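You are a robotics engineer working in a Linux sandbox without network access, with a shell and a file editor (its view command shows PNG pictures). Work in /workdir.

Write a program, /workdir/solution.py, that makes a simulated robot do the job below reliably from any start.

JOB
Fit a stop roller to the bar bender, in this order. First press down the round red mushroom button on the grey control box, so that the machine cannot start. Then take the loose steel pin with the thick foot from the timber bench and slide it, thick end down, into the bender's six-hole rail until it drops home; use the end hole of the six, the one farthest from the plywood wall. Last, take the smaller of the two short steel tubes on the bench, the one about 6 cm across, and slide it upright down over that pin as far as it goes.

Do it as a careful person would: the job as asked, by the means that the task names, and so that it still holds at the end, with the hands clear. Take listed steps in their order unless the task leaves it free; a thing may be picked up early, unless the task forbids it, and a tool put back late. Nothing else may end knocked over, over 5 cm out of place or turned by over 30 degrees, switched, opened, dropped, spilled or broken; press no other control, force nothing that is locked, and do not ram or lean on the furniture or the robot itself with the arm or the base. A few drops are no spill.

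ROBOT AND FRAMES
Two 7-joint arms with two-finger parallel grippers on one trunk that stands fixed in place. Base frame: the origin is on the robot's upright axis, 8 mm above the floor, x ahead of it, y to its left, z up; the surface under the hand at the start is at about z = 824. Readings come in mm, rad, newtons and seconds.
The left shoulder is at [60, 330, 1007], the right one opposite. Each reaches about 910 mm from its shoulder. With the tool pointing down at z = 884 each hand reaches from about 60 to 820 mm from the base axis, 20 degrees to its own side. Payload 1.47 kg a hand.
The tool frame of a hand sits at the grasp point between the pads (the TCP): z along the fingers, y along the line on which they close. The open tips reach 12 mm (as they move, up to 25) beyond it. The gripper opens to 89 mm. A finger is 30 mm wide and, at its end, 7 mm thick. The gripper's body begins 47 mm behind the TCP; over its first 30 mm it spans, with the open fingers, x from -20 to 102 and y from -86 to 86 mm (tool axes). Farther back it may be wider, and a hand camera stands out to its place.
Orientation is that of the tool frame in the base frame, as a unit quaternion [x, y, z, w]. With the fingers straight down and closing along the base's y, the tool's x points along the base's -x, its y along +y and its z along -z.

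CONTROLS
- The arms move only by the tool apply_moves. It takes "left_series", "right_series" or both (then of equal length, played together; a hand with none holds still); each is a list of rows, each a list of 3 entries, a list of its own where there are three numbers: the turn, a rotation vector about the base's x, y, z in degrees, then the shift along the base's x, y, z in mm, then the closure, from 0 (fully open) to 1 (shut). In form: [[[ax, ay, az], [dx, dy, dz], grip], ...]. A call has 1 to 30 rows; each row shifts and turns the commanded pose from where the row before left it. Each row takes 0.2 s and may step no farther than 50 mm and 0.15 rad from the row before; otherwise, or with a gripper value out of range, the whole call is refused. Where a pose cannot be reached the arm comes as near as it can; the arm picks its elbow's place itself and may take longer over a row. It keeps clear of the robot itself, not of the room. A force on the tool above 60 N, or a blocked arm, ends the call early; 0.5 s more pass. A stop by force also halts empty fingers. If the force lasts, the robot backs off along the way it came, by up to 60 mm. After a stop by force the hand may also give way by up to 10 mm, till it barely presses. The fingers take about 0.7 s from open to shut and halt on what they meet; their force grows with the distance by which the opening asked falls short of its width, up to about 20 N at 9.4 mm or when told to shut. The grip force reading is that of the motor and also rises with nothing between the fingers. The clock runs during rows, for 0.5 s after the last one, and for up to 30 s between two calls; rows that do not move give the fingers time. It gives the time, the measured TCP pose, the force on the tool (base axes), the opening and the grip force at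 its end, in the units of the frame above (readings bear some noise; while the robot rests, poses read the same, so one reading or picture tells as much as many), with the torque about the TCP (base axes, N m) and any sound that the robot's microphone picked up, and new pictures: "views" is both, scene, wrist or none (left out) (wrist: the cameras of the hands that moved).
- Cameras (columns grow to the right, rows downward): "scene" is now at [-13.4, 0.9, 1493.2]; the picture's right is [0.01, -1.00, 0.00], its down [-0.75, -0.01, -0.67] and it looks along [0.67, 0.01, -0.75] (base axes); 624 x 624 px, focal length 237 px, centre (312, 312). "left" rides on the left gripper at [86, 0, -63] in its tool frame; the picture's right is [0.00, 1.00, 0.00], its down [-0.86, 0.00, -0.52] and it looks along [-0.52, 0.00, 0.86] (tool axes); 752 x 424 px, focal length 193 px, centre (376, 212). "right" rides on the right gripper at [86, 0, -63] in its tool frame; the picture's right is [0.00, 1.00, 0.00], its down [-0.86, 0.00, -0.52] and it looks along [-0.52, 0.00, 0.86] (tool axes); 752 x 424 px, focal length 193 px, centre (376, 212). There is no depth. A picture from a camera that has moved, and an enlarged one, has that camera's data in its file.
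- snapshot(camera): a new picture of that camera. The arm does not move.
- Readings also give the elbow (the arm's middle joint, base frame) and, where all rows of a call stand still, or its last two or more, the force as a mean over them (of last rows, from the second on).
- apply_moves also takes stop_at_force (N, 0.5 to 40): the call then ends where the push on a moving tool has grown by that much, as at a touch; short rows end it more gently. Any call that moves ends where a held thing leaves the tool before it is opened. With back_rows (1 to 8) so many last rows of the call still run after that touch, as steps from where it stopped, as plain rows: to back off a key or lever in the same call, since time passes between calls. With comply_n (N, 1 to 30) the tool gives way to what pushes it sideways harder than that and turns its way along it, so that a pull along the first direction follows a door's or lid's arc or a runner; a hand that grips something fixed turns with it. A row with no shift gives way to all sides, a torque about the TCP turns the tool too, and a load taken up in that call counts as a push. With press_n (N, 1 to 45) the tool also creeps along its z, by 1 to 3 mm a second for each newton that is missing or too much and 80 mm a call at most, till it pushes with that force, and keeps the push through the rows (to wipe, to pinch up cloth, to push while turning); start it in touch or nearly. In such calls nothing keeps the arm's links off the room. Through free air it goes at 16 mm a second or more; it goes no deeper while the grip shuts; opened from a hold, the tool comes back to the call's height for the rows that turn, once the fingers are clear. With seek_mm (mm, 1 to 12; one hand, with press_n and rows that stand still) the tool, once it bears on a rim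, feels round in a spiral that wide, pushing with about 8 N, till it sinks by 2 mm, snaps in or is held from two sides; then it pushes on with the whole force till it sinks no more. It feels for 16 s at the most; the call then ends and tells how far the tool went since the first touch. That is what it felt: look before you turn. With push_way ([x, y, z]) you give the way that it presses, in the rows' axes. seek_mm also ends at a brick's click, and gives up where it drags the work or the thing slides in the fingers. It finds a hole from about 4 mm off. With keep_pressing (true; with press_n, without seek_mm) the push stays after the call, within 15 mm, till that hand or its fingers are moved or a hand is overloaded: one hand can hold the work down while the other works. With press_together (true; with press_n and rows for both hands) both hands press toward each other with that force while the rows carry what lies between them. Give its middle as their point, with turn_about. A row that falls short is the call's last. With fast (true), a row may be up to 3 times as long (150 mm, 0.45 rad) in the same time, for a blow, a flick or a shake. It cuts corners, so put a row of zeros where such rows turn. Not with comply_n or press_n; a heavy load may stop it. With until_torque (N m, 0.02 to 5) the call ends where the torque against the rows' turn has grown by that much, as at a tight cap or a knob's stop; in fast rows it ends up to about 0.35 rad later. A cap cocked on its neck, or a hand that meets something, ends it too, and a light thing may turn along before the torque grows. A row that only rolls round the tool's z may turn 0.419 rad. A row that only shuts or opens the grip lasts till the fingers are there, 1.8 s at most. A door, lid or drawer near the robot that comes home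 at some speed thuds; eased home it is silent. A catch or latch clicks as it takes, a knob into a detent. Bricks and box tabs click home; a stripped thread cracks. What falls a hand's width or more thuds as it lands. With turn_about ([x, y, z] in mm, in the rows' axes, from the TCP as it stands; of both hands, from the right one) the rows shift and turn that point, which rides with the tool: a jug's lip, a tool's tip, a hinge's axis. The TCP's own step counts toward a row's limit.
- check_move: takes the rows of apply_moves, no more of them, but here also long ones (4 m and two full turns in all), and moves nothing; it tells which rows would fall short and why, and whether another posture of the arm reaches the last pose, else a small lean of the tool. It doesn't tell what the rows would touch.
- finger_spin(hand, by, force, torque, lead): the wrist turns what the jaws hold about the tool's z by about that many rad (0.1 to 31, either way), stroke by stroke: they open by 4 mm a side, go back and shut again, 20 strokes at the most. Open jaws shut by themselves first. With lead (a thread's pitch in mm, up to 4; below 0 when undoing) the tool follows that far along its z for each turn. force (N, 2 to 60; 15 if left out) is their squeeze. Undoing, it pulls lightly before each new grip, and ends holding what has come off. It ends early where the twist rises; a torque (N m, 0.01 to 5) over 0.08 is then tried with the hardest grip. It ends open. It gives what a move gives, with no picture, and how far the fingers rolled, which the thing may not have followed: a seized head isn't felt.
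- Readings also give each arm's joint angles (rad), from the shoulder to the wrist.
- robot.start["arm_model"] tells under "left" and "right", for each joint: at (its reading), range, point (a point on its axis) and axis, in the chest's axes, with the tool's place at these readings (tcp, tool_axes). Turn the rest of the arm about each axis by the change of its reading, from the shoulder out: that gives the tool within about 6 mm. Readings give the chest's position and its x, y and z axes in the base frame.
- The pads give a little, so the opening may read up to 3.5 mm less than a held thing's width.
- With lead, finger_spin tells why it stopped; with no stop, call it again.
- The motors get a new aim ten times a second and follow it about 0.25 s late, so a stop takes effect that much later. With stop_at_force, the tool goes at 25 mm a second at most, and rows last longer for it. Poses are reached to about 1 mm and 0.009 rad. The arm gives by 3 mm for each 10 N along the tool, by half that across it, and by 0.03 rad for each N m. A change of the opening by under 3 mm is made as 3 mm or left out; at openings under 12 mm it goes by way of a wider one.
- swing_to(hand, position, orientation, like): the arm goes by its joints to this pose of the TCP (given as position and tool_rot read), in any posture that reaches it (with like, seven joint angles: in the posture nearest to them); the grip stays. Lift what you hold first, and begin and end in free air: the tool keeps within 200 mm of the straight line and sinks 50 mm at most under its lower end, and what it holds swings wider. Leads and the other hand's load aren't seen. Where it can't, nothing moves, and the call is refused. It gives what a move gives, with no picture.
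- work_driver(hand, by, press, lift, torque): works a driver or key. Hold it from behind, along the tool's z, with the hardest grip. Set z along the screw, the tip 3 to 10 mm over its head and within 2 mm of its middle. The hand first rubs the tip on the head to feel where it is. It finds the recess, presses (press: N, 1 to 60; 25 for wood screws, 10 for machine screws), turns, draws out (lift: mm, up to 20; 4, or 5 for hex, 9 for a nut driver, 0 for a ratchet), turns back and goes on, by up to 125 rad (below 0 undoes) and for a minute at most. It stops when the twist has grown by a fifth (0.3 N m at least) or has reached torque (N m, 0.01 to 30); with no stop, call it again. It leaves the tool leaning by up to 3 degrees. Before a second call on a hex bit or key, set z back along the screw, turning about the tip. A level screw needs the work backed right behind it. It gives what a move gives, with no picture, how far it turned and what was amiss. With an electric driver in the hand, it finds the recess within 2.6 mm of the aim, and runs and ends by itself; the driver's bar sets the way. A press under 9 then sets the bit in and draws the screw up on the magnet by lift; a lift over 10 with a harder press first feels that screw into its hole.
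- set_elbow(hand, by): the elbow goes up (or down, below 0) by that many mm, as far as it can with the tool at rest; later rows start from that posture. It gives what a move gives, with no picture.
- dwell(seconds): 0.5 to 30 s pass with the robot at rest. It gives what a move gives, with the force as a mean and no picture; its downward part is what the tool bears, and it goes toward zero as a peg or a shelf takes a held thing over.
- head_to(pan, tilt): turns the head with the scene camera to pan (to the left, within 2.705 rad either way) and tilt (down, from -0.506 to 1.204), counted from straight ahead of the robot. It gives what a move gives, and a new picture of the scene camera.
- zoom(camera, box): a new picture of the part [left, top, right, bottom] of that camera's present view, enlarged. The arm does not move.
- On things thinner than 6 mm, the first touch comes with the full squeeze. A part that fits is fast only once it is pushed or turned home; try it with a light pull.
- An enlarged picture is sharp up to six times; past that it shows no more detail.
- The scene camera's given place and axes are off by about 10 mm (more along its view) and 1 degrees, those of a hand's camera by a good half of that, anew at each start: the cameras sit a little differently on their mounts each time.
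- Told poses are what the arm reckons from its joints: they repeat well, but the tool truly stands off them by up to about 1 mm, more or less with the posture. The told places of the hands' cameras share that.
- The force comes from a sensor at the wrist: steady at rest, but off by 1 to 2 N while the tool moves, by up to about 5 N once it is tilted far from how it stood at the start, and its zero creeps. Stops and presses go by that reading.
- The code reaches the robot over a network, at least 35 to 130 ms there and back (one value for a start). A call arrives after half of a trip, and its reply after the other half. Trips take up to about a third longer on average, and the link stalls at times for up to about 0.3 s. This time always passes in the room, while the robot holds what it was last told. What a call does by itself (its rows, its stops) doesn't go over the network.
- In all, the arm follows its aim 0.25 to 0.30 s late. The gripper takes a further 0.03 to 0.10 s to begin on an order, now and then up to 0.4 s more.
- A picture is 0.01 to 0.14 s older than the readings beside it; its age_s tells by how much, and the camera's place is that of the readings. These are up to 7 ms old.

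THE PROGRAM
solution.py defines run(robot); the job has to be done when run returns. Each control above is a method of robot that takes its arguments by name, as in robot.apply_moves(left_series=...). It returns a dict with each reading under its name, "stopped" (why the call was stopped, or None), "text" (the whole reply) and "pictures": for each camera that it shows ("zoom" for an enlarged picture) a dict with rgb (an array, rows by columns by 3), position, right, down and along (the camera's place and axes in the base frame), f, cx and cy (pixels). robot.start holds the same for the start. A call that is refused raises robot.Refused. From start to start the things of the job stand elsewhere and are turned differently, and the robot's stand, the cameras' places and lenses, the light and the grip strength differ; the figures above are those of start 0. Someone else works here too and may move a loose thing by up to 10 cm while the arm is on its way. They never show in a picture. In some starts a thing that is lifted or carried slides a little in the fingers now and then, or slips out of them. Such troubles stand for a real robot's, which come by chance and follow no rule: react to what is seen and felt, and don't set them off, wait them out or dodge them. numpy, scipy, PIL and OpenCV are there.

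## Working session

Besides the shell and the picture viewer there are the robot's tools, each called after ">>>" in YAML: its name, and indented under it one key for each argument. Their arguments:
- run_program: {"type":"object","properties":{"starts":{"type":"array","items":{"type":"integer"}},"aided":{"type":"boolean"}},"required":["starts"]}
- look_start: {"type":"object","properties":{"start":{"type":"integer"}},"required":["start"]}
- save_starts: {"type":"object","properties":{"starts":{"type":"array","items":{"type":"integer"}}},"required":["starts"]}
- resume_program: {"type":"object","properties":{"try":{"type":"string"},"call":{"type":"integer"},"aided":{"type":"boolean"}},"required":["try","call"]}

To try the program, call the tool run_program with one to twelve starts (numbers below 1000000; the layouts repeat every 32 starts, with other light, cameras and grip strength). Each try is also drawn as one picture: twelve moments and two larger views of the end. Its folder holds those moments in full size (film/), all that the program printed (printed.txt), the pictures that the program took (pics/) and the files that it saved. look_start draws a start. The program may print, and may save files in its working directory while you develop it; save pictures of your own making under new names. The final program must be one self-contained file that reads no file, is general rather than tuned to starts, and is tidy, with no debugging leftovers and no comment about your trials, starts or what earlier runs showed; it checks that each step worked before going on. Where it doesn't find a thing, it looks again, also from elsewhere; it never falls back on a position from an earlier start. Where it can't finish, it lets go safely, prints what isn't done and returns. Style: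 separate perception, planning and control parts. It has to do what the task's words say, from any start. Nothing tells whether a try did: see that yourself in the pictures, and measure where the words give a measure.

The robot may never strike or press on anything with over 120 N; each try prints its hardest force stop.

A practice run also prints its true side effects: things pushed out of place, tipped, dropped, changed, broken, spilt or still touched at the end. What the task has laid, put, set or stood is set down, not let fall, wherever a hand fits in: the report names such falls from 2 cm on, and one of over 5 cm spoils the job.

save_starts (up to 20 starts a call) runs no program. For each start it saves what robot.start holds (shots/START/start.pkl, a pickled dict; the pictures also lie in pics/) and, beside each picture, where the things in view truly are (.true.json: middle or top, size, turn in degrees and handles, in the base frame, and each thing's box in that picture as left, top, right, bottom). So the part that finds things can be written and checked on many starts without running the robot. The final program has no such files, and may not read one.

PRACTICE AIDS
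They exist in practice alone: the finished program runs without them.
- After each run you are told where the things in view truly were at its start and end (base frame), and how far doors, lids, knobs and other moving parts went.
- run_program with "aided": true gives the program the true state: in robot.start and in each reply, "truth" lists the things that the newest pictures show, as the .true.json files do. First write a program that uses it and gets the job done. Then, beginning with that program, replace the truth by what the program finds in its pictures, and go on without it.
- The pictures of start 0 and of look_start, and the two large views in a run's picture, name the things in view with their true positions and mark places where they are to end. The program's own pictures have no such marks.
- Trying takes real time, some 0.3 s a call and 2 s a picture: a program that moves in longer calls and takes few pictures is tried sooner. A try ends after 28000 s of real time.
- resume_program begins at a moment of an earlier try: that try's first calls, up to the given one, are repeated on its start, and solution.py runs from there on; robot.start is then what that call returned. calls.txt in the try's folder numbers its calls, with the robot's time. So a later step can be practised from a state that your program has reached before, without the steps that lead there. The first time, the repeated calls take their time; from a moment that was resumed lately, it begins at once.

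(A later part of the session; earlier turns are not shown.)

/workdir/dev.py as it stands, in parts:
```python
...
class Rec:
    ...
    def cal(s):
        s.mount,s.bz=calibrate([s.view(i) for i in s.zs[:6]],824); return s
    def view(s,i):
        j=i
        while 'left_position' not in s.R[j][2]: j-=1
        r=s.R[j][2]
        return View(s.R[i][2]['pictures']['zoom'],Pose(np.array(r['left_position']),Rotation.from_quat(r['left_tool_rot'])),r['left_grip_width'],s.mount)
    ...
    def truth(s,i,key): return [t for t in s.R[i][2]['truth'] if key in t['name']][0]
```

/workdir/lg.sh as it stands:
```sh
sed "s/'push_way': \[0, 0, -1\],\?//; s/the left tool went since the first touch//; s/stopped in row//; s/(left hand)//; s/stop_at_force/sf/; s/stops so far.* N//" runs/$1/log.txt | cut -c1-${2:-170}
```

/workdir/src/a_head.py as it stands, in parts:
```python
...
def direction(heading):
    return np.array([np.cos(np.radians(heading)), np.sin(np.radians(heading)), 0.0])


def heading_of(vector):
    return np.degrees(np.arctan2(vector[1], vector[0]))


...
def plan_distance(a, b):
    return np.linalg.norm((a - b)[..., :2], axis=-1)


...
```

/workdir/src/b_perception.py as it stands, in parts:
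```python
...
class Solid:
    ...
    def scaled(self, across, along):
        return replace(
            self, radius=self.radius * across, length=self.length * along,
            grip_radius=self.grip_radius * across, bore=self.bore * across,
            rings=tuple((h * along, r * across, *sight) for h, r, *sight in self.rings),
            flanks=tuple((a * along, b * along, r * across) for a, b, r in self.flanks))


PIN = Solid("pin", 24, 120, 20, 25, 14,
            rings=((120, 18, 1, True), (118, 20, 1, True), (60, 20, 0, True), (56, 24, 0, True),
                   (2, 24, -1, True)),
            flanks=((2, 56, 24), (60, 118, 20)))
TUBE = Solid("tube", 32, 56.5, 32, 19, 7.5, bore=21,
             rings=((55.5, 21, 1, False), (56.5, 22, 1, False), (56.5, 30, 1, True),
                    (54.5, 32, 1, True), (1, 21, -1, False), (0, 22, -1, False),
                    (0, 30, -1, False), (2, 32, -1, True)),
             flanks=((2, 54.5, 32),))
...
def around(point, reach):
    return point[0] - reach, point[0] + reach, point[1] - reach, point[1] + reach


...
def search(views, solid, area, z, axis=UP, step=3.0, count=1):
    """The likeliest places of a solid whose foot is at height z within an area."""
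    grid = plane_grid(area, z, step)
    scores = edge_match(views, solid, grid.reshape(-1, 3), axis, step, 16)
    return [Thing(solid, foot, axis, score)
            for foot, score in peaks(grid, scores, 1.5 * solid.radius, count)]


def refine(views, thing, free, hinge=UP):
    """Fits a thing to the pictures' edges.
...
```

```bash
cd /workdir && sh lg.sh 006_start14 130 | grep "zoom" | tail -9; cat > ly.py <<'E'
from dev import *
import time
def lying(views,solid,area,z,step=4):
    out=[]
    for h in range(0,180 if solid.bore else 360,12):
        out+=search(views,solid,area,z+solid.radius,direction(h),step,3)
    out.sort(key=lambda t:-t.score)
    keep=[]
    for t in out:
        if all(plan_distance(t.middle,k.middle)>30 or t.axis@k.axis<0.8 for k in keep): keep.append(t)
    return keep[:5]
for d,ii,S_,key in (('019_start15',(42,44,46),PIN,'spare'),('006_start14',None,TUBE.scaled(60/64,59/56.5),'small')):
    r=Rec(d).cal(); ii=ii or r.zs[-8:-5]
    vs=[r.view(i) for i in ii]; T=r.truth(ii[0],key); print(T['centre'],T['tilt'])
    t0=time.time()
    for z in (r.bz,r.bz-48):
        for t in lying(vs,S_,around(T['centre'],170),z):
            f=refine(vs,t,'xya'); print(z,t.middle,round(heading_of(t.axis)),round(t.score,2),f.middle,round(heading_of(f.axis)),round(f.score,2))
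    print(time.time()-t0)
E
python3 ly.py
```

```text
60 zoom pin[533.0, 341.0, 853.0]t0 bush[423.0, -207.0, 854.0]t0
66 zoom pin[533.0, 341.0, 853.0]t0 bush[692.0, 123.0, 855.0]t90
68 zoom pin[533.0, 341.0, 853.0]t0 bush[692.0, 123.0, 855.0]t90
70 zoom pin[533.0, 341.0, 853.0]t0 bush[692.0, 123.0, 855.0]t90
72 zoom pin[533.0, 341.0, 853.0]t0 bush[692.0, 123.0, 855.0]t90
74 zoom pin[533.0, 341.0, 853.0]t0 bush[692.0, 123.0, 855.0]t90
76 zoom pin[533.0, 341.0, 853.0]t0 bush[692.0, 123.0, 855.0]t90
78 zoom pin[533.0, 341.0, 853.0]t0 bush[692.0, 123.0, 855.0]t90
80 zoom pin[533.0, 341.0, 853.0]t0 bush[692.0, 123.0, 855.0]t90
[523.0, 152.0, 863.0] 90
837.75 [527.  154.  861.8] 120 0.33 [524.3 151.1 861.8] 115 0.48
837.75 [519.  146.  861.8] -60 0.25 [520.4 148.9 861.8] -65 0.32
837.75 [575.5 371.1 861.8] 72 0.23 [575.9 372.  861.8] 69 0.25
837.75 [376.9 -50.6 861.8] -132 0.21 [376.1 -50.8 861.8] -133 0.2
837.75 [594.7 142.3 861.8] -96 0.21 [594.2 142.7 861.8] -94 0.23
789.75 [551.3 137.7 813.8] 84 0.28 [552.3 138.8 813.8] 86 0.33
789.75 [551.3 142.3 813.8] -84 0.26 [551.8 139.  813.8] -88 0.31
789.75 [598.7 137.7 813.8] 96 0.26 [594.9 138.4 813.8] 92 0.29
789.75 [577.  178.  813.8] 0 0.23 [577.2 177.9 813.8] 1 0.24
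789.75 [629.  -18.  813.8] 180 0.22 [628.1 -20.7 813.8] -179 0.23
16.82260537147522
[692.0, 123.0, 855.0] 90
823.75 [693.9 122.3 853.8] 36 0.48 [691.9 123.1 853.8] 39 0.58
823.75 [698.3 122.9 853.8] 132 0.43 [696.7 120.  853.8] 127 0.47
823.75 [671.2 170.5 853.8] 120 0.36 [669.2 170.4 853.8] 124 0.42
823.75 [559.5 117.  853.8] 0 0.31 [560.6 117.6 853.8] 0 0.37
823.75 [607.5  77.  853.8] 0 0.29 [608.   75.9 853.8] -3 0.31
775.75 [714.3 130.9 805.8] 132 0.41 [712.2 129.6 805.8] 129 0.42
775.75 [551.5 137.  805.8] 0 0.39 [553.8 139.6 805.8] -2 0.43
775.75 [615.5 137.  805.8] 0 0.34 [617.1 137.1 805.8] -1 0.41
775.75 [551.5  81.  805.8] 0 0.34 [552.6  80.8 805.8] -1 0.35
775.75 [617.1 135.1 805.8] 168 0.31 [617.2 137.1 805.8] 179 0.43
13.61101245880127
```

```bash
cd /workdir && cat src/a_head.py src/b_perception.py
```

```text
"""Fits a stop roller to the bar bender: emergency stop, then the pin, then the tube.

Lengths are in mm, forces in N and angles in degrees; places are in the base frame.
"""
import itertools
from dataclasses import dataclass, replace

import cv2
import numpy as np
from scipy.optimize import least_squares, minimize
from scipy.spatial.transform import Rotation

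UP = np.array([0.0, 0.0, 1.0])


class Trouble(Exception):
    """A step that cannot be completed."""


def unit(vector):
    return vector / np.linalg.norm(vector, axis=-1, keepdims=True)


def direction(heading):
    return np.array([np.cos(np.radians(heading)), np.sin(np.radians(heading)), 0.0])


def heading_of(vector):
    return np.degrees(np.arctan2(vector[1], vector[0]))


def at_height(point, z):
    return np.array([point[0], point[1], z], float)


def plan_distance(a, b):
    return np.linalg.norm((a - b)[..., :2], axis=-1)


@dataclass
class Pose:
    """A place and an orientation of the tool."""
    position: np.ndarray
    rotation: Rotation


def finger_reach(opening):
    """How far the finger tips stand out beyond the grasp point at this opening."""
    return np.interp(opening, [0, 25, 40, 65, 89], [24.5, 25, 24, 20, 12])


# ----------------------------------------------------------------------------- perception

@dataclass(frozen=True)
class Solid:
    """A turned part, described by the edges that it shows.

    rings: (level along the axis, radius, face, flank); a ring is seen whole from the side
    that its face looks to (+1, -1, 0 for none), and its near half if it borders a flank.
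    flanks: (from level, to level, radius) of the cylindrical stretches.
    """
    name: str
    radius: float
    length: float
    grip_radius: float = 0.0
    grip_depth: float = 0.0
    weight: float = 0.0
    bore: float = 0.0
    rings: tuple = ()
    flanks: tuple = ()

    def scaled(self, across, along):
        return replace(
            self, radius=self.radius * across, length=self.length * along,
            grip_radius=self.grip_radius * across, bore=self.bore * across,
            rings=tuple((h * along, r * across, *sight) for h, r, *sight in self.rings),
            flanks=tuple((a * along, b * along, r * across) for a, b, r in self.flanks))


PIN = Solid("pin", 24, 120, 20, 25, 14,
            rings=((120, 18, 1, True), (118, 20, 1, True), (60, 20, 0, True), (56, 24, 0, True),
                   (2, 24, -1, True)),
            flanks=((2, 56, 24), (60, 118, 20)))
TUBE = Solid("tube", 32, 56.5, 32, 19, 7.5, bore=21,
             rings=((55.5, 21, 1, False), (56.5, 22, 1, False), (56.5, 30, 1, True),
                    (54.5, 32, 1, True), (1, 21, -1, False), (0, 22, -1, False),
                    (0, 30, -1, False), (2, 32, -1, True)),
             flanks=((2, 54.5, 32),))
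HOLE = Solid("hole", 25, 0, rings=((0, 25, 1, False),))
BUTTON = Solid("button", 20, 4, rings=((0, 20, 1, True),))
BAR = Solid("bar", 6, 200, flanks=((0, 100, 6), (100, 200, 6)))
BOX_HEIGHT, BUTTON_RIM, RAIL_HEIGHT = 85, 115, 18.5    # above the bench top
FAR_MATCH, CLOSE_MATCH = 0.30, 0.30                     # least edge match that counts as seen
BARS_HEIGHT = 42                                        # top bar above the rail


@dataclass
class Thing:
    """A solid at a place: the middle of its foot, and its axis from foot to top."""
    solid: Solid
    foot: np.ndarray
    axis: np.ndarray
    score: float = 0.0

    @property
    def top(self):
        return self.foot + self.solid.length * self.axis

    @property
    def middle(self):
        return (self.foot + self.top) / 2

    def carried(self, old, new):
        """The thing after the tool that holds it has gone from one pose to another."""
        turn = new.rotation * old.rotation.inv()
        return replace(self, foot=new.position + turn.apply(self.foot - old.position),
                       axis=turn.apply(self.axis))


class View:
    """A picture from the hand camera, with the camera's place and its edges."""

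    def __init__(self, picture, tool, opening, mount):
        self.rgb = np.asarray(picture["rgb"], np.float32)
        self.f = picture["f"]
        self.centre = np.array([picture["cx"], picture["cy"]]) - 0.5
        self.tool, self.opening = tool, opening
        self.told_position = np.array(picture["position"], float)
        axes = np.column_stack([picture[name] for name in ("right", "down", "along")])
        self.told_axes = Rotation.from_matrix(axes).as_matrix()
        self.remount(mount)

    def remount(self, mount):
        """Applies the camera's shift and turn on its mount."""
        self.position = self.told_position + self.told_axes @ mount[:3]
        self.axes = self.told_axes @ Rotation.from_rotvec(mount[3:]).as_matrix()
        self.clear = self._clear_of_gripper()
        self._fields = {}

    def project(self, points):
        local = (points - self.position) @ self.axes
        return self.centre + self.f * local[..., :2] / np.maximum(local[..., 2:], 1.0)

    def sample(self, image, pixels):
        """Values of an image at pixels (rows by columns by 2), zero outside it."""
        return cv2.remap(image, np.clip(pixels, -9, 9999).astype(np.float32), None,
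                         cv2.INTER_LINEAR)

    def edges(self, spread):
        """Per pixel: edge strength times the doubled angle's cosine and sine, and clearness.

        With no spread the edges stay peaked, for measuring; with a spread (pixels), weak
        and strong edges count alike and are widened, for searching.
        """
        if spread not in self._fields:
            tone = cv2.GaussianBlur(np.log(self.rgb + 12), (0, 0), 1.0)
            gx, gy = (cv2.Scharr(tone, -1, *order, scale=1 / 32) for order in ((1, 0), (0, 1)))
            xx, yy, xy = (gx * gx).mean(2), (gy * gy).mean(2), (gx * gy).mean(2)
            strength = np.sqrt(xx + yy) + 1e-6
            floor = np.median(strength) + 0.002
            if spread:
                scale = 1 / (strength ** 2 + (1.5 * floor) ** 2)
            else:
                scale = 1 / (strength * (cv2.dilate(strength, np.ones((7, 7))) + 2 * floor))
            field = np.dstack([(xx - yy) * scale, 2 * xy * scale, np.ones_like(xx)])
            field *= self.clear[..., None]
            self._fields[spread] = cv2.GaussianBlur(field, (0, 0), spread) if spread else field
        return self._fields[spread]

    def _clear_of_gripper(self):
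        clear = np.ones(self.rgb.shape[:2], np.float32)
        half, tip = self.opening / 2, finger_reach(self.opening) + 2
        finger = [(half - 1, tip), (half + 10, tip), (half - 1, -30), (half + 18, -30)]
        link = [(half - 3, -25), (half + 22, -25), (half - 30, -62), (half + 30, -62)]
        body = [(0, -45), (90, -45), (0, -85), (90, -85)]
        for side, section in itertools.product((1, -1), (finger, link, body)):
            corners = [(x, side * y, z) for x in (-18, 18) for y, z in section]
            pixels = self.project(self.tool.position + self.tool.rotation.apply(corners))
            cv2.fillConvexPoly(clear, cv2.convexHull(pixels.astype(np.int32)), 0)
        return clear


def plane_grid(area, z, step):
    """Points that cover an area (x from, x to, y from, y to) at one height."""
    x, y = np.meshgrid(np.arange(area[0], area[1], step, dtype=float),
                       np.arange(area[2], area[3], step, dtype=float), indexing="ij")
    return np.dstack([x, y, np.full_like(x, z)])


def around(point, reach):
    return point[0] - reach, point[0] + reach, point[1] - reach, point[1] + reach


def landmarks(view, z):
    """Rays (camera axes), rough places and descriptors of marks on the work surfaces."""
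    grid = plane_grid(around(view.position, 540), z, 1.5)
    pixels = view.project(grid)
    steep = plan_distance(grid, view.position) < 1.7 * (view.position[2] - z)
    usable = ((view.sample(view.clear, pixels) > 0.99) & steep).astype(np.float32)
    tone = view.sample(np.log(view.rgb.mean(2) + 12), pixels)

    def smooth(image):
        return cv2.GaussianBlur(image, (0, 0), 12)

    detail = (tone - smooth(tone * usable) / (smooth(usable) + 1e-6)) * usable
    detail /= np.sqrt(smooth(detail ** 2) + 0.04 ** 2)
    image = np.clip(128 + 45 * detail, 0, 255).astype(np.uint8)
    sift = cv2.SIFT_create(3000, enable_precise_upscale=True)
    found = sift.detect(image, cv2.erode(usable.astype(np.uint8), np.ones((13, 13))))
    upright = {k.pt: cv2.KeyPoint(*k.pt, k.size, 0, k.response, k.octave)
               for k in found if k.size < 20}
    if len(upright) < 10:
        raise Trouble("the hand camera shows no detail")
    keys, descriptors = sift.compute(image, list(upright.values()))
    places = grid[0, 0] + 1.5 * np.array([(k.pt[1], k.pt[0], 0) for k in keys])
    rays = unit((places - view.position) @ view.axes)
    return rays, places, np.sqrt(descriptors / (descriptors.sum(1, keepdims=True) + 1e-6))


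def matched_rays(views, z):
    """For each mark seen twice: the two views' numbers and the two rays."""
    marks = [landmarks(view, z) for view in views]
    pairs, rays = [], []
    for i, j in itertools.combinations(range(len(views)), 2):
        (rays_i, places_i, looks_i), (rays_j, places_j, looks_j) = marks[i], marks[j]
        unlike = np.sqrt(np.maximum(2 - 2 * looks_i @ looks_j.T, 0))
        for k in (0, 1):
            unlike[np.abs(np.subtract.outer(places_i[:, k], places_j[:, k])) > 110] = 9
        best = unlike.argmin(1)
        first, second = np.partition(unlike, 1, axis=1)[:, :2].T
        mutual = unlike.argmin(0)[best] == np.arange(len(best))
        good = mutual & (first < 0.8 * second) & (first < 0.5)
        pairs += [(i, j)] * good.sum()
        rays.append(np.stack([rays_i[good], rays_j[best[good]]], axis=1))
    return np.array(pairs, int).reshape(-1, 2), np.concatenate(rays)


def calibrate(views, rough_z):
    """Finds how the camera sits on its mount, and the height of the bench top."""
    pairs, rays = matched_rays(views, rough_z)
    told_positions = np.array([view.told_position for view in views])
    told_axes = np.array([view.told_axes for view in views])

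    def triangulate(mount):
        eyes = (told_positions + told_axes @ mount[:3])[pairs]
        axes = (told_axes @ Rotation.from_rotvec(mount[3:]).as_matrix())[pairs]
        a, b = np.einsum("nkij,nkj->kni", axes, rays)
        normal, base = np.cross(a, b), eyes[:, 1] - eyes[:, 0]
        square = (normal ** 2).sum(1) + 1e-9
        depth = (np.cross(base, b) * normal).sum(1) / square
        return (base * normal).sum(1) / np.sqrt(square), eyes[:, 0] + a * depth[:, None]

    spread = np.array([6, 6, 6, 0.01, 0.01, 0.01])
    mount = np.zeros(6)
    for tolerance in (6, 2, 1):
        mount = least_squares(lambda m: np.r_[triangulate(m)[0], 0.3 * m / spread], mount,
                              loss="cauchy", f_scale=tolerance, x_scale=spread).x
    misses, points = triangulate(mount)
    heights = points[np.abs(misses) < 1.5, 2]
    if len(heights) < 150:
        raise Trouble("the hand camera's pictures do not fit together")
    levels = np.arange(rough_z - 60, rough_z + 60, 0.25)
    return mount, levels[np.exp(-np.subtract.outer(levels, heights) ** 2 / 6).sum(1).argmax()]


def outline(solid, feet, axis, eye, count):
    """Points, tangents (as long as their piece of edge) and visibility of a solid's edges."""
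    level = ((eye - feet) @ axis)[:, None]
    radial = eye - feet - level * axis + 1e-6
    distance = np.linalg.norm(radial, axis=1, keepdims=True)
    near = (radial / distance)[:, None]
    aside = np.cross(axis, near)
    angles = (np.arange(count) + 0.5) * 2 * np.pi / count
    cos, sin = np.cos(angles)[:, None], np.sin(angles)[:, None]
    points, tangents, visible = [], [], []
    for height, radius, face, flank in solid.rings:
        points.append(height * axis + radius * (cos * near + sin * aside))
        tangents.append((cos * aside - sin * near) * (2 * np.pi * radius / count))
        visible.append((face * (level - height) > 0) | (flank & (cos.T > radius / distance)))
        if radius == solid.bore:
            share = solid.length / np.maximum(np.abs(level - height), 1)
            at_other_end = np.hypot((1 - share) * radius * cos.T + share * distance,
                                    (1 - share) * radius * sin.T)
            visible[-1] |= (share < 1) & (at_other_end < radius)
    pieces = count // 4
    for (low, high, radius), side in itertools.product(solid.flanks, (1, -1)):
        grazing = np.minimum(radius / distance, 1)[:, None]
        heights = low + (high - low) * (np.arange(pieces)[:, None] + 0.5) / pieces
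        points.append(heights * axis
                      + radius * (grazing * near + side * np.sqrt(1 - grazing ** 2) * aside))
        tangents.append(np.broadcast_to(axis * (high - low) / pieces, points[-1].shape))
        visible.append(np.repeat(distance > 1.3 * radius, pieces, axis=1))
    return feet[:, None] + np.hstack(points), np.hstack(tangents), np.hstack(visible)


def edge_match(views, solid, feet, axis, slack, count=20):
    """How well the pictures' edges bear out the solid at each of these places (up to 1).

    slack is how far (mm) an edge may lie off and still count; 0 asks for the exact place.
    """
    total, weight = np.zeros(len(feet)), np.zeros(len(feet))
    for view in views:
        span = np.linalg.norm(feet.mean(0) + solid.length * axis - view.position)
        field = view.edges(max(round(slack * view.f / span), 1) / 2 if slack else 0)
        for part in np.array_split(np.arange(len(feet)), len(feet) // 1000 + 1):
            points, tangents, visible = outline(solid, feet[part], axis, view.position, count)
            pixels = view.project(points)
            du, dv = np.moveaxis(view.project(points + 0.01 * tangents) - pixels, 2, 0) * 100
            square = du * du + dv * dv + 1e-9
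            depth = np.maximum((points - view.position) @ view.axes[:, 2], 0)
            length = visible * np.sqrt(square) * depth / view.f
            cos, sin, clear = np.moveaxis(view.sample(field, pixels), 2, 0)
            total[part] += (length * (cos * (dv * dv - du * du) - 2 * sin * du * dv) / square).sum(1)
            weight[part] += (length * clear).sum(1)
    return total / (weight + len(views) * solid.radius)


def peaks(grid, scores, apart, count):
    """The best places of a grid, no two of them close together, with their scores."""
    places, scores = grid.reshape(-1, 3), scores.ravel().copy()
    found = []
    for _ in range(count):
        best = scores.argmax()
        found.append((places[best], scores[best]))
        scores[plan_distance(places, places[best]) < apart] = -1
    return found


def search(views, solid, area, z, axis=UP, step=3.0, count=1):
    """The likeliest places of a solid whose foot is at height z within an area."""
    grid = plane_grid(area, z, step)
    scores = edge_match(views, solid, grid.reshape(-1, 3), axis, step, 16)
    return [Thing(solid, foot, axis, score)
            for foot, score in peaks(grid, scores, 1.5 * solid.radius, count)]


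def refine(views, thing, free, hinge=UP):
    """Fits a thing to the pictures' edges.

    free names what may change: x, y, z (place), a (turn about the hinge), r, l (size).
    """
    length = max(thing.solid.length, 1)

    def changed(values):
        d = {**dict.fromkeys("xyzarl", 0.0), **dict(zip(free, values))}
        solid = thing.solid.scaled(1 + 0.5 * d["r"] / thing.solid.radius, 1 + d["l"] / length)
        axis = unit(thing.axis + 2 * d["a"] * np.cross(hinge, thing.axis) / length)
        top = thing.top + [d["x"], d["y"], d["z"]] + d["l"] * thing.axis
        return Thing(solid, top - solid.length * axis, axis)

    def misfit(values, slack):
        trial = changed(values)
        match = edge_match(views, trial.solid, trial.foot[None], trial.axis, slack, 72)[0]
        return 1e-4 * values @ values - match

    values = np.zeros(len(free))
    for slack, step in ((2.0, 2.0), (0, 0.7), (0, -0.5)):
        simplex = values + np.vstack([np.zeros(len(free)), step * np.eye(len(free))])
        values = minimize(misfit, values, args=(slack,), method="Nelder-Mead",
                          options={"initial_simplex": simplex, "xatol": 0.05, "fatol": 1e-3}).x
    return replace(changed(values), score=-misfit(values, 1.0))


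def redness(views, grid):
    """How red the places of a grid look, on the mean over the views that show them."""
    total, weight = 0, 0
    for view in views:
        red, green, blue = np.moveaxis(view.rgb, 2, 0)
        share = (red - np.maximum(green, blue)) / (red + 15)
        pixels = view.project(grid)
        total = total + view.sample(np.clip((share - 0.33) * 6, 0, 1) * view.clear, pixels)
        weight = weight + view.sample(view.clear, pixels)
    return total / (weight + 0.5)


def find_controls(views, area, bench_z):
    """The middle of the mushroom button's top, and the way along the box to the mains switch.

    Both are red; the button is the one with a round rim high above the lid.
    """
    grid = plane_grid(area, bench_z + BUTTON_RIM, 3.0)
    red = cv2.GaussianBlur(redness(views, grid), (0, 0), 3)
    rim = edge_match(views, BUTTON, grid.reshape(-1, 3), UP, 4.0).reshape(red.shape)
    (place, score), = peaks(grid, red * rim, 40, 1)
    if score < 0.1:
        return None
    button = refine(views, Thing(BUTTON, place, UP), "xyzr")
    grid = plane_grid(around(place, 240), bench_z + BOX_HEIGHT + 26, 3.0)
    red = cv2.GaussianBlur(redness(views, grid), (0, 0), 4)
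    (switch, score), = peaks(grid, red * (np.abs(plan_distance(grid, place) - 180) < 35), 40, 1)
    if score < 0.2:
        return None
    return button.top, unit(at_height(switch - button.top, 0))


def find_rail(views, area, bench_z):
    """The end hole on the robot's side of a row of six, and the way along the row to the wall."""
    holes = [hole for hole in search(views, HOLE, area, bench_z + RAIL_HEIGHT, step=4, count=14)
             if hole.score > 0.25]
    rows = []
    for first, last in itertools.permutations(holes, 2):
        way = unit(last.foot - first.foot)
        row = [hole for hole in holes
               if abs(np.cross(way, hole.foot - first.foot)[2]) < 7
               and (hole.foot - first.foot) @ (last.foot - hole.foot) >= 0]
        gaps = np.diff(sorted(hole.foot @ way for hole in row))
        if way[0] > 0 and len(row) == 6 and gaps.min() > 50 and np.sort(gaps)[-2] < 85:
            rows.append((sum(hole.score for hole in row), first, way))
    if not rows:
        return None
    _, hole, way = max(rows, key=lambda row: row[0])
    return refine(views, hole, "xyz"), way


def find_bars(views, hole):
    """The top one of the bent bars that lie across the bender beside the hole."""
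    offsets = np.arange(36.0, 90.0, 1.5)[:, None]
    best = None
    for heading in range(0, 360, 2):
        axis = direction(heading)
        feet = hole.foot + BARS_HEIGHT * UP - 30 * axis + np.vstack([offsets, -offsets]) * np.cross(UP, axis)
        scores = edge_match(views, BAR, feet, axis, 2.0, 32)
        if best is None or scores.max() > best.score:
            best = Thing(BAR, feet[scores.argmax()], axis, scores.max())
    return best


def confirm(view, thing, reach=10):
    """The thing as a close view shows it near where it should be, or None if it is not there."""
    rough, = search([view], thing.solid, around(thing.foot, reach), thing.foot[2], thing.axis, 1.5)
    seen = refine([view], rough, "xy")
    return seen if seen.score > CLOSE_MATCH else None


def track_in_hand(view, thing):
    """A held thing after it may have slid or swung in the fingers, or None if it is not seen."""
    hinge = view.tool.rotation.apply([0, 1, 0])
    tops = np.array([thing.top + a * np.cross(hinge, thing.axis) + b * thing.axis
                     for a in range(-14, 15, 2) for b in range(-34, 13, 2)])

    def best_with(swing):
        axis = Rotation.from_rotvec(np.radians(swing) * hinge).apply(thing.axis)
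        feet = tops - thing.solid.length * axis
        scores = edge_match([view], thing.solid, feet, axis, 2.0, 40)
        return Thing(thing.solid, feet[scores.argmax()], axis, scores.max())

    slid = refine([view], best_with(0), "xyz")
    swung = max(map(best_with, range(-36, 37, 3)), key=lambda option: option.score)
    swung = refine([view], swung, "xyza", hinge)
    swing = np.degrees(np.arccos(min(swung.axis @ thing.axis, 1)))
    seen = swung if swing > 0.8 and swung.score > slid.score + 0.01 else slid
    return seen if seen.score > CLOSE_MATCH else None
```

```bash
cd /workdir && cat src/c_planning.py
```

```text
# ------------------------------------------------------------------------------- planning

LONGEST_STRETCH = 640    # shoulder to wrist
USUAL_LEAN = 25          # the hand camera then looks nearly straight down
FINGER_ROOM = 12         # left on each side of a thing while the fingers pass it
HOVER = 50               # grasp point over a thing's top for a close look
HEADROOM = 175           # grasp point over the bench on empty trips
CARRY_GAP = 17           # carried things pass this far over what they have to clear


def attitude(heading, lean):
    """Tool orientation with the camera's side towards heading and the tips leaning that way."""
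    return Rotation.from_euler("ZYX", [heading, -lean, 180], degrees=True)


def tool_heading(pose):
    return heading_of(np.cross(UP, pose.rotation.apply([0, 1, 0])))


def shifted(pose, shift):
    return Pose(pose.position + shift, pose.rotation)


def wrist_state(shoulder, pose):
    """The stretch from shoulder to wrist, and the tool's heading as the wrist's roll has it."""
    fingers = pose.rotation.apply(UP)
    flange = pose.position - 247 * fingers - shoulder
    along = flange @ fingers
    stretch = np.hypot(along, np.linalg.norm(flange - along * fingers) - 76)
    roll = (tool_heading(pose) - heading_of(flange) + 180) % 360 - 180
    return stretch, roll, heading_of(flange) + roll


def within_reach(shoulder, pose):
    stretch, roll, _ = wrist_state(shoulder, pose)
    return 230 < stretch < LONGEST_STRETCH and abs(roll) < 160


def path_poses(shoulder, start, goal, step, turn_step=0.145):
    """Poses that ease from start to goal, turning the way that the wrist allows."""
    spin = np.radians(wrist_state(shoulder, goal)[2] - wrist_state(shoulder, start)[2]) * UP
    tilt = ((Rotation.from_rotvec(spin) * start.rotation).inv() * goal.rotation).as_rotvec()
    shift = goal.position - start.position
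    steps = max(np.linalg.norm(shift) / step, (abs(spin[2]) + np.linalg.norm(tilt)) / turn_step)
    even = np.linspace(0, 1, int(1.3 * steps) + 2)[1:]
    eased = even + 0.5 * (0.5 - 0.5 * np.cos(np.pi * even) - even)
    return [Pose(start.position + t * shift,
                 Rotation.from_rotvec(t * spin) * start.rotation * Rotation.from_rotvec(t * tilt))
            for t in eased]


@dataclass
class Block:
    """An obstacle: a rectangle in plan, grown by a radius, from the ground up to its top."""
    centre: np.ndarray
    way: np.ndarray
    half_length: float
    half_width: float
    radius: float
    top: float

    def distance(self, points):
        offset = points - self.centre
        sides = np.stack([np.abs(offset @ self.way) - self.half_length,
                          np.abs(offset @ np.cross(UP, self.way)) - self.half_width])
        gaps = np.stack([np.linalg.norm(np.maximum(sides, 0), axis=0) - self.radius,
                         points[:, 2] - self.top])
        return (np.linalg.norm(np.maximum(gaps, 0), axis=0) + np.minimum(gaps.max(0), 0)).min()


def block_of(thing):
    solid = thing.solid
    if abs(thing.axis[2]) > 0.7:
        return Block(thing.middle, direction(0), 0, 0, solid.radius, thing.top[2])
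    return Block(thing.middle, unit(at_height(thing.axis, 0)), solid.length / 2, 0, solid.radius,
                 thing.middle[2] + solid.radius)


@dataclass
class Site:
    """The fixed parts of the workplace, as they were seen."""
    bench_z: float
    button: np.ndarray
    box_way: np.ndarray
    hole: np.ndarray
    rail_way: np.ndarray
    bars: Thing

    @property
    def to_bench(self):
        return np.cross(self.rail_way, UP)

    @property
    def fitting_heading(self):
        """The hand's heading at the hole: its fingers then open along the bent bars."""
        away = np.cross(self.bars.axis, UP)
        return heading_of(away * np.sign(away @ (self.hole - self.bars.foot)))

    def obstacles(self):
        front = np.cross(UP, self.box_way)
        knobs = self.button + 90 * self.box_way
        return [Block(knobs + 25 * front, self.box_way, 136, 76, 0, self.bench_z + BOX_HEIGHT),
                Block(knobs, self.box_way, 90, 0, 25, self.button[2]),
                Block(knobs + 65 * front, self.box_way, 90, 0, 13, self.bench_z + BOX_HEIGHT + 15),
                block_of(self.bars)]


def clearance(points, obstacles):
    return min(block.distance(points) for block in obstacles)


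def hand_points(pose, opening):
    """Points on the outside of the fingers, the gripper's body and the camera."""
    half, tip = opening / 2, finger_reach(opening)
    section = [(half, tip), (half + 8, tip), (half + 11, -10), (half + 17, -28), (half + 28, -40),
               (min(half + 45, 86), -58), (0, -47), (25, -47), (50, -47)]
    points = [(x, y, z) for x in (-16, 0, 16) for y, z in section]
    points += [(x, y, -77) for x in (-40, 40) for y in (0, 30, 60)]
    points += [(x, y, -47) for x in (45, 75, 105) for y in (0, 25)]
    return pose.position + pose.rotation.apply(np.vstack([points, np.multiply(points, (1, -1, 1))]))


def passing_opening(solid):
    return min(2 * (solid.grip_radius + FINGER_ROOM), 88)


def plan_grasp(shoulder, site, thing, obstacles):
    """The reachable grasp on a standing thing that best keeps clear of its neighbours."""
    place = thing.top - thing.solid.grip_depth * UP
    options = []
    for turn, lean in itertools.product(range(-180, 180, 15), (10, 18, USUAL_LEAN, 30, 36)):
        pose = Pose(place, attitude(site.fitting_heading + turn, lean))
        above = Pose(at_height(place, site.bench_z + HEADROOM), pose.rotation)
        if within_reach(shoulder, pose) and within_reach(shoulder, above):
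            room = clearance(hand_points(pose, passing_opening(thing.solid)), obstacles)
            strain = max(wrist_state(shoulder, above)[0] - 590, 0)
            cost = 0.06 * abs(turn) + 0.3 * abs(lean - USUAL_LEAN) + 0.15 * strain - min(room, 20)
            options.append((cost + 100 * (room < 3), pose))
    if not options:
        raise Trouble(f"the {thing.solid.name} is out of reach")
    return min(options, key=lambda option: option[0])[1]


def pose_to_stand(tool, thing, foot, heading):
    """The tool pose at which a held thing stands upright with its foot at a place."""
    upright = Rotation.align_vectors(UP, thing.axis)[0]
    spin = heading - tool_heading(Pose(tool.position, upright * tool.rotation))
    turn = Rotation.from_euler("z", spin, degrees=True) * upright
    return Pose(foot + turn.apply(tool.position - thing.foot), turn * tool.rotation)


def tipped(upright, pivot, aside, height, tilt):
    """A pose leant about a pivot along the fingers' closing line, then shifted that way and up."""
    way = direction(tool_heading(upright) + 90)
    turn = Rotation.from_rotvec(np.radians(tilt) * np.cross(UP, way))
    return Pose(pivot + aside * way + height * UP + turn.apply(upright.position - pivot),
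                turn * upright.rotation)


def plan_threading(upright, mouth, solid):
    """Poses that start a close fit whose parts are not quite in line.

    Tipped, the thing dips one side of its rim past the seat's rim (first pose). Lightly
    pressed, it is drawn against that side, which centres it, and is then righted.
    """
    clear, drawn = (4, -5) if solid.bore else (-3.5, 2.5)
    stages = (clear, 0, 9), (clear, -2.5, 9), (drawn, -3, 9), (drawn, -4, -1), (0, -4.5, 0)
    return [tipped(upright, mouth, *stage) for stage in stages]


def plan_crossing(shoulder, site, tool, thing, obstacles):
    """The lifted pose, and the pose at the bench's edge that a low and clear way leads to."""
    rim = thing.solid.radius * np.array([direction(a) for a in range(0, 360, 30)])

    def room_between(start, goal):
        return clearance(np.vstack(
            [np.vstack([hand_points(pose, 2 * thing.solid.grip_radius),
                        thing.carried(tool, pose).foot + rim])
             for pose in path_poses(shoulder, start, goal, 20)]), obstacles)

    options = []
    for rise, out, along in itertools.product((0, 62, 122), (215, 270), range(-90, 121, 30)):
        z = site.bench_z + CARRY_GAP + rise
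        lifted = shifted(tool, (z - thing.foot[2]) * UP)
        foot = at_height(site.hole + out * site.to_bench + along * site.rail_way, z)
        edge = pose_to_stand(tool, thing, foot, site.fitting_heading)
        end = shifted(edge, 0.4 * (at_height(site.hole, z) - foot))
        wanted = min(room_between(lifted, lifted) - 1, 25)
        lack = max(wanted - min(room_between(lifted, edge), room_between(edge, end)), 0)
        length = plan_distance(foot, thing.foot) + 2 * plan_distance(foot, site.hole)
        options.append((length + 4 * rise + 60 * lack, lifted, edge))
    return min(options, key=lambda option: option[0])[1:]


def plan_press(shoulder, button):
    """The pose at which the shut fingers' lowest edge just meets the button."""
    heading = heading_of(button - shoulder)
    for lean in (0, 10, 20, 30):
        rotation = attitude(heading, lean)
        contact = [-13 if lean else 0, 0, finger_reach(0)]
        pose = Pose(button - rotation.apply(contact), rotation)
        if wrist_state(shoulder, shifted(pose, 60 * UP))[0] < LONGEST_STRETCH - 20:
            return pose
    raise Trouble("the button is out of reach")


def plan_look(shoulder, eye, heading):
    """A reachable pose with the hand camera at or near eye, looking down."""
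    for retreat, turn in itertools.product(range(0, 400, 20), (0, -30, 30)):
        rotation = attitude(heading + turn, USUAL_LEAN)
        place = eye + retreat * unit(at_height(shoulder + (420, -200, 0) - eye, 0) + 1e-6)
        pose = Pose(place - rotation.apply([86, 0, -63]), rotation)
        if within_reach(shoulder, pose):
            return pose
    raise Trouble("no place to look from")
```

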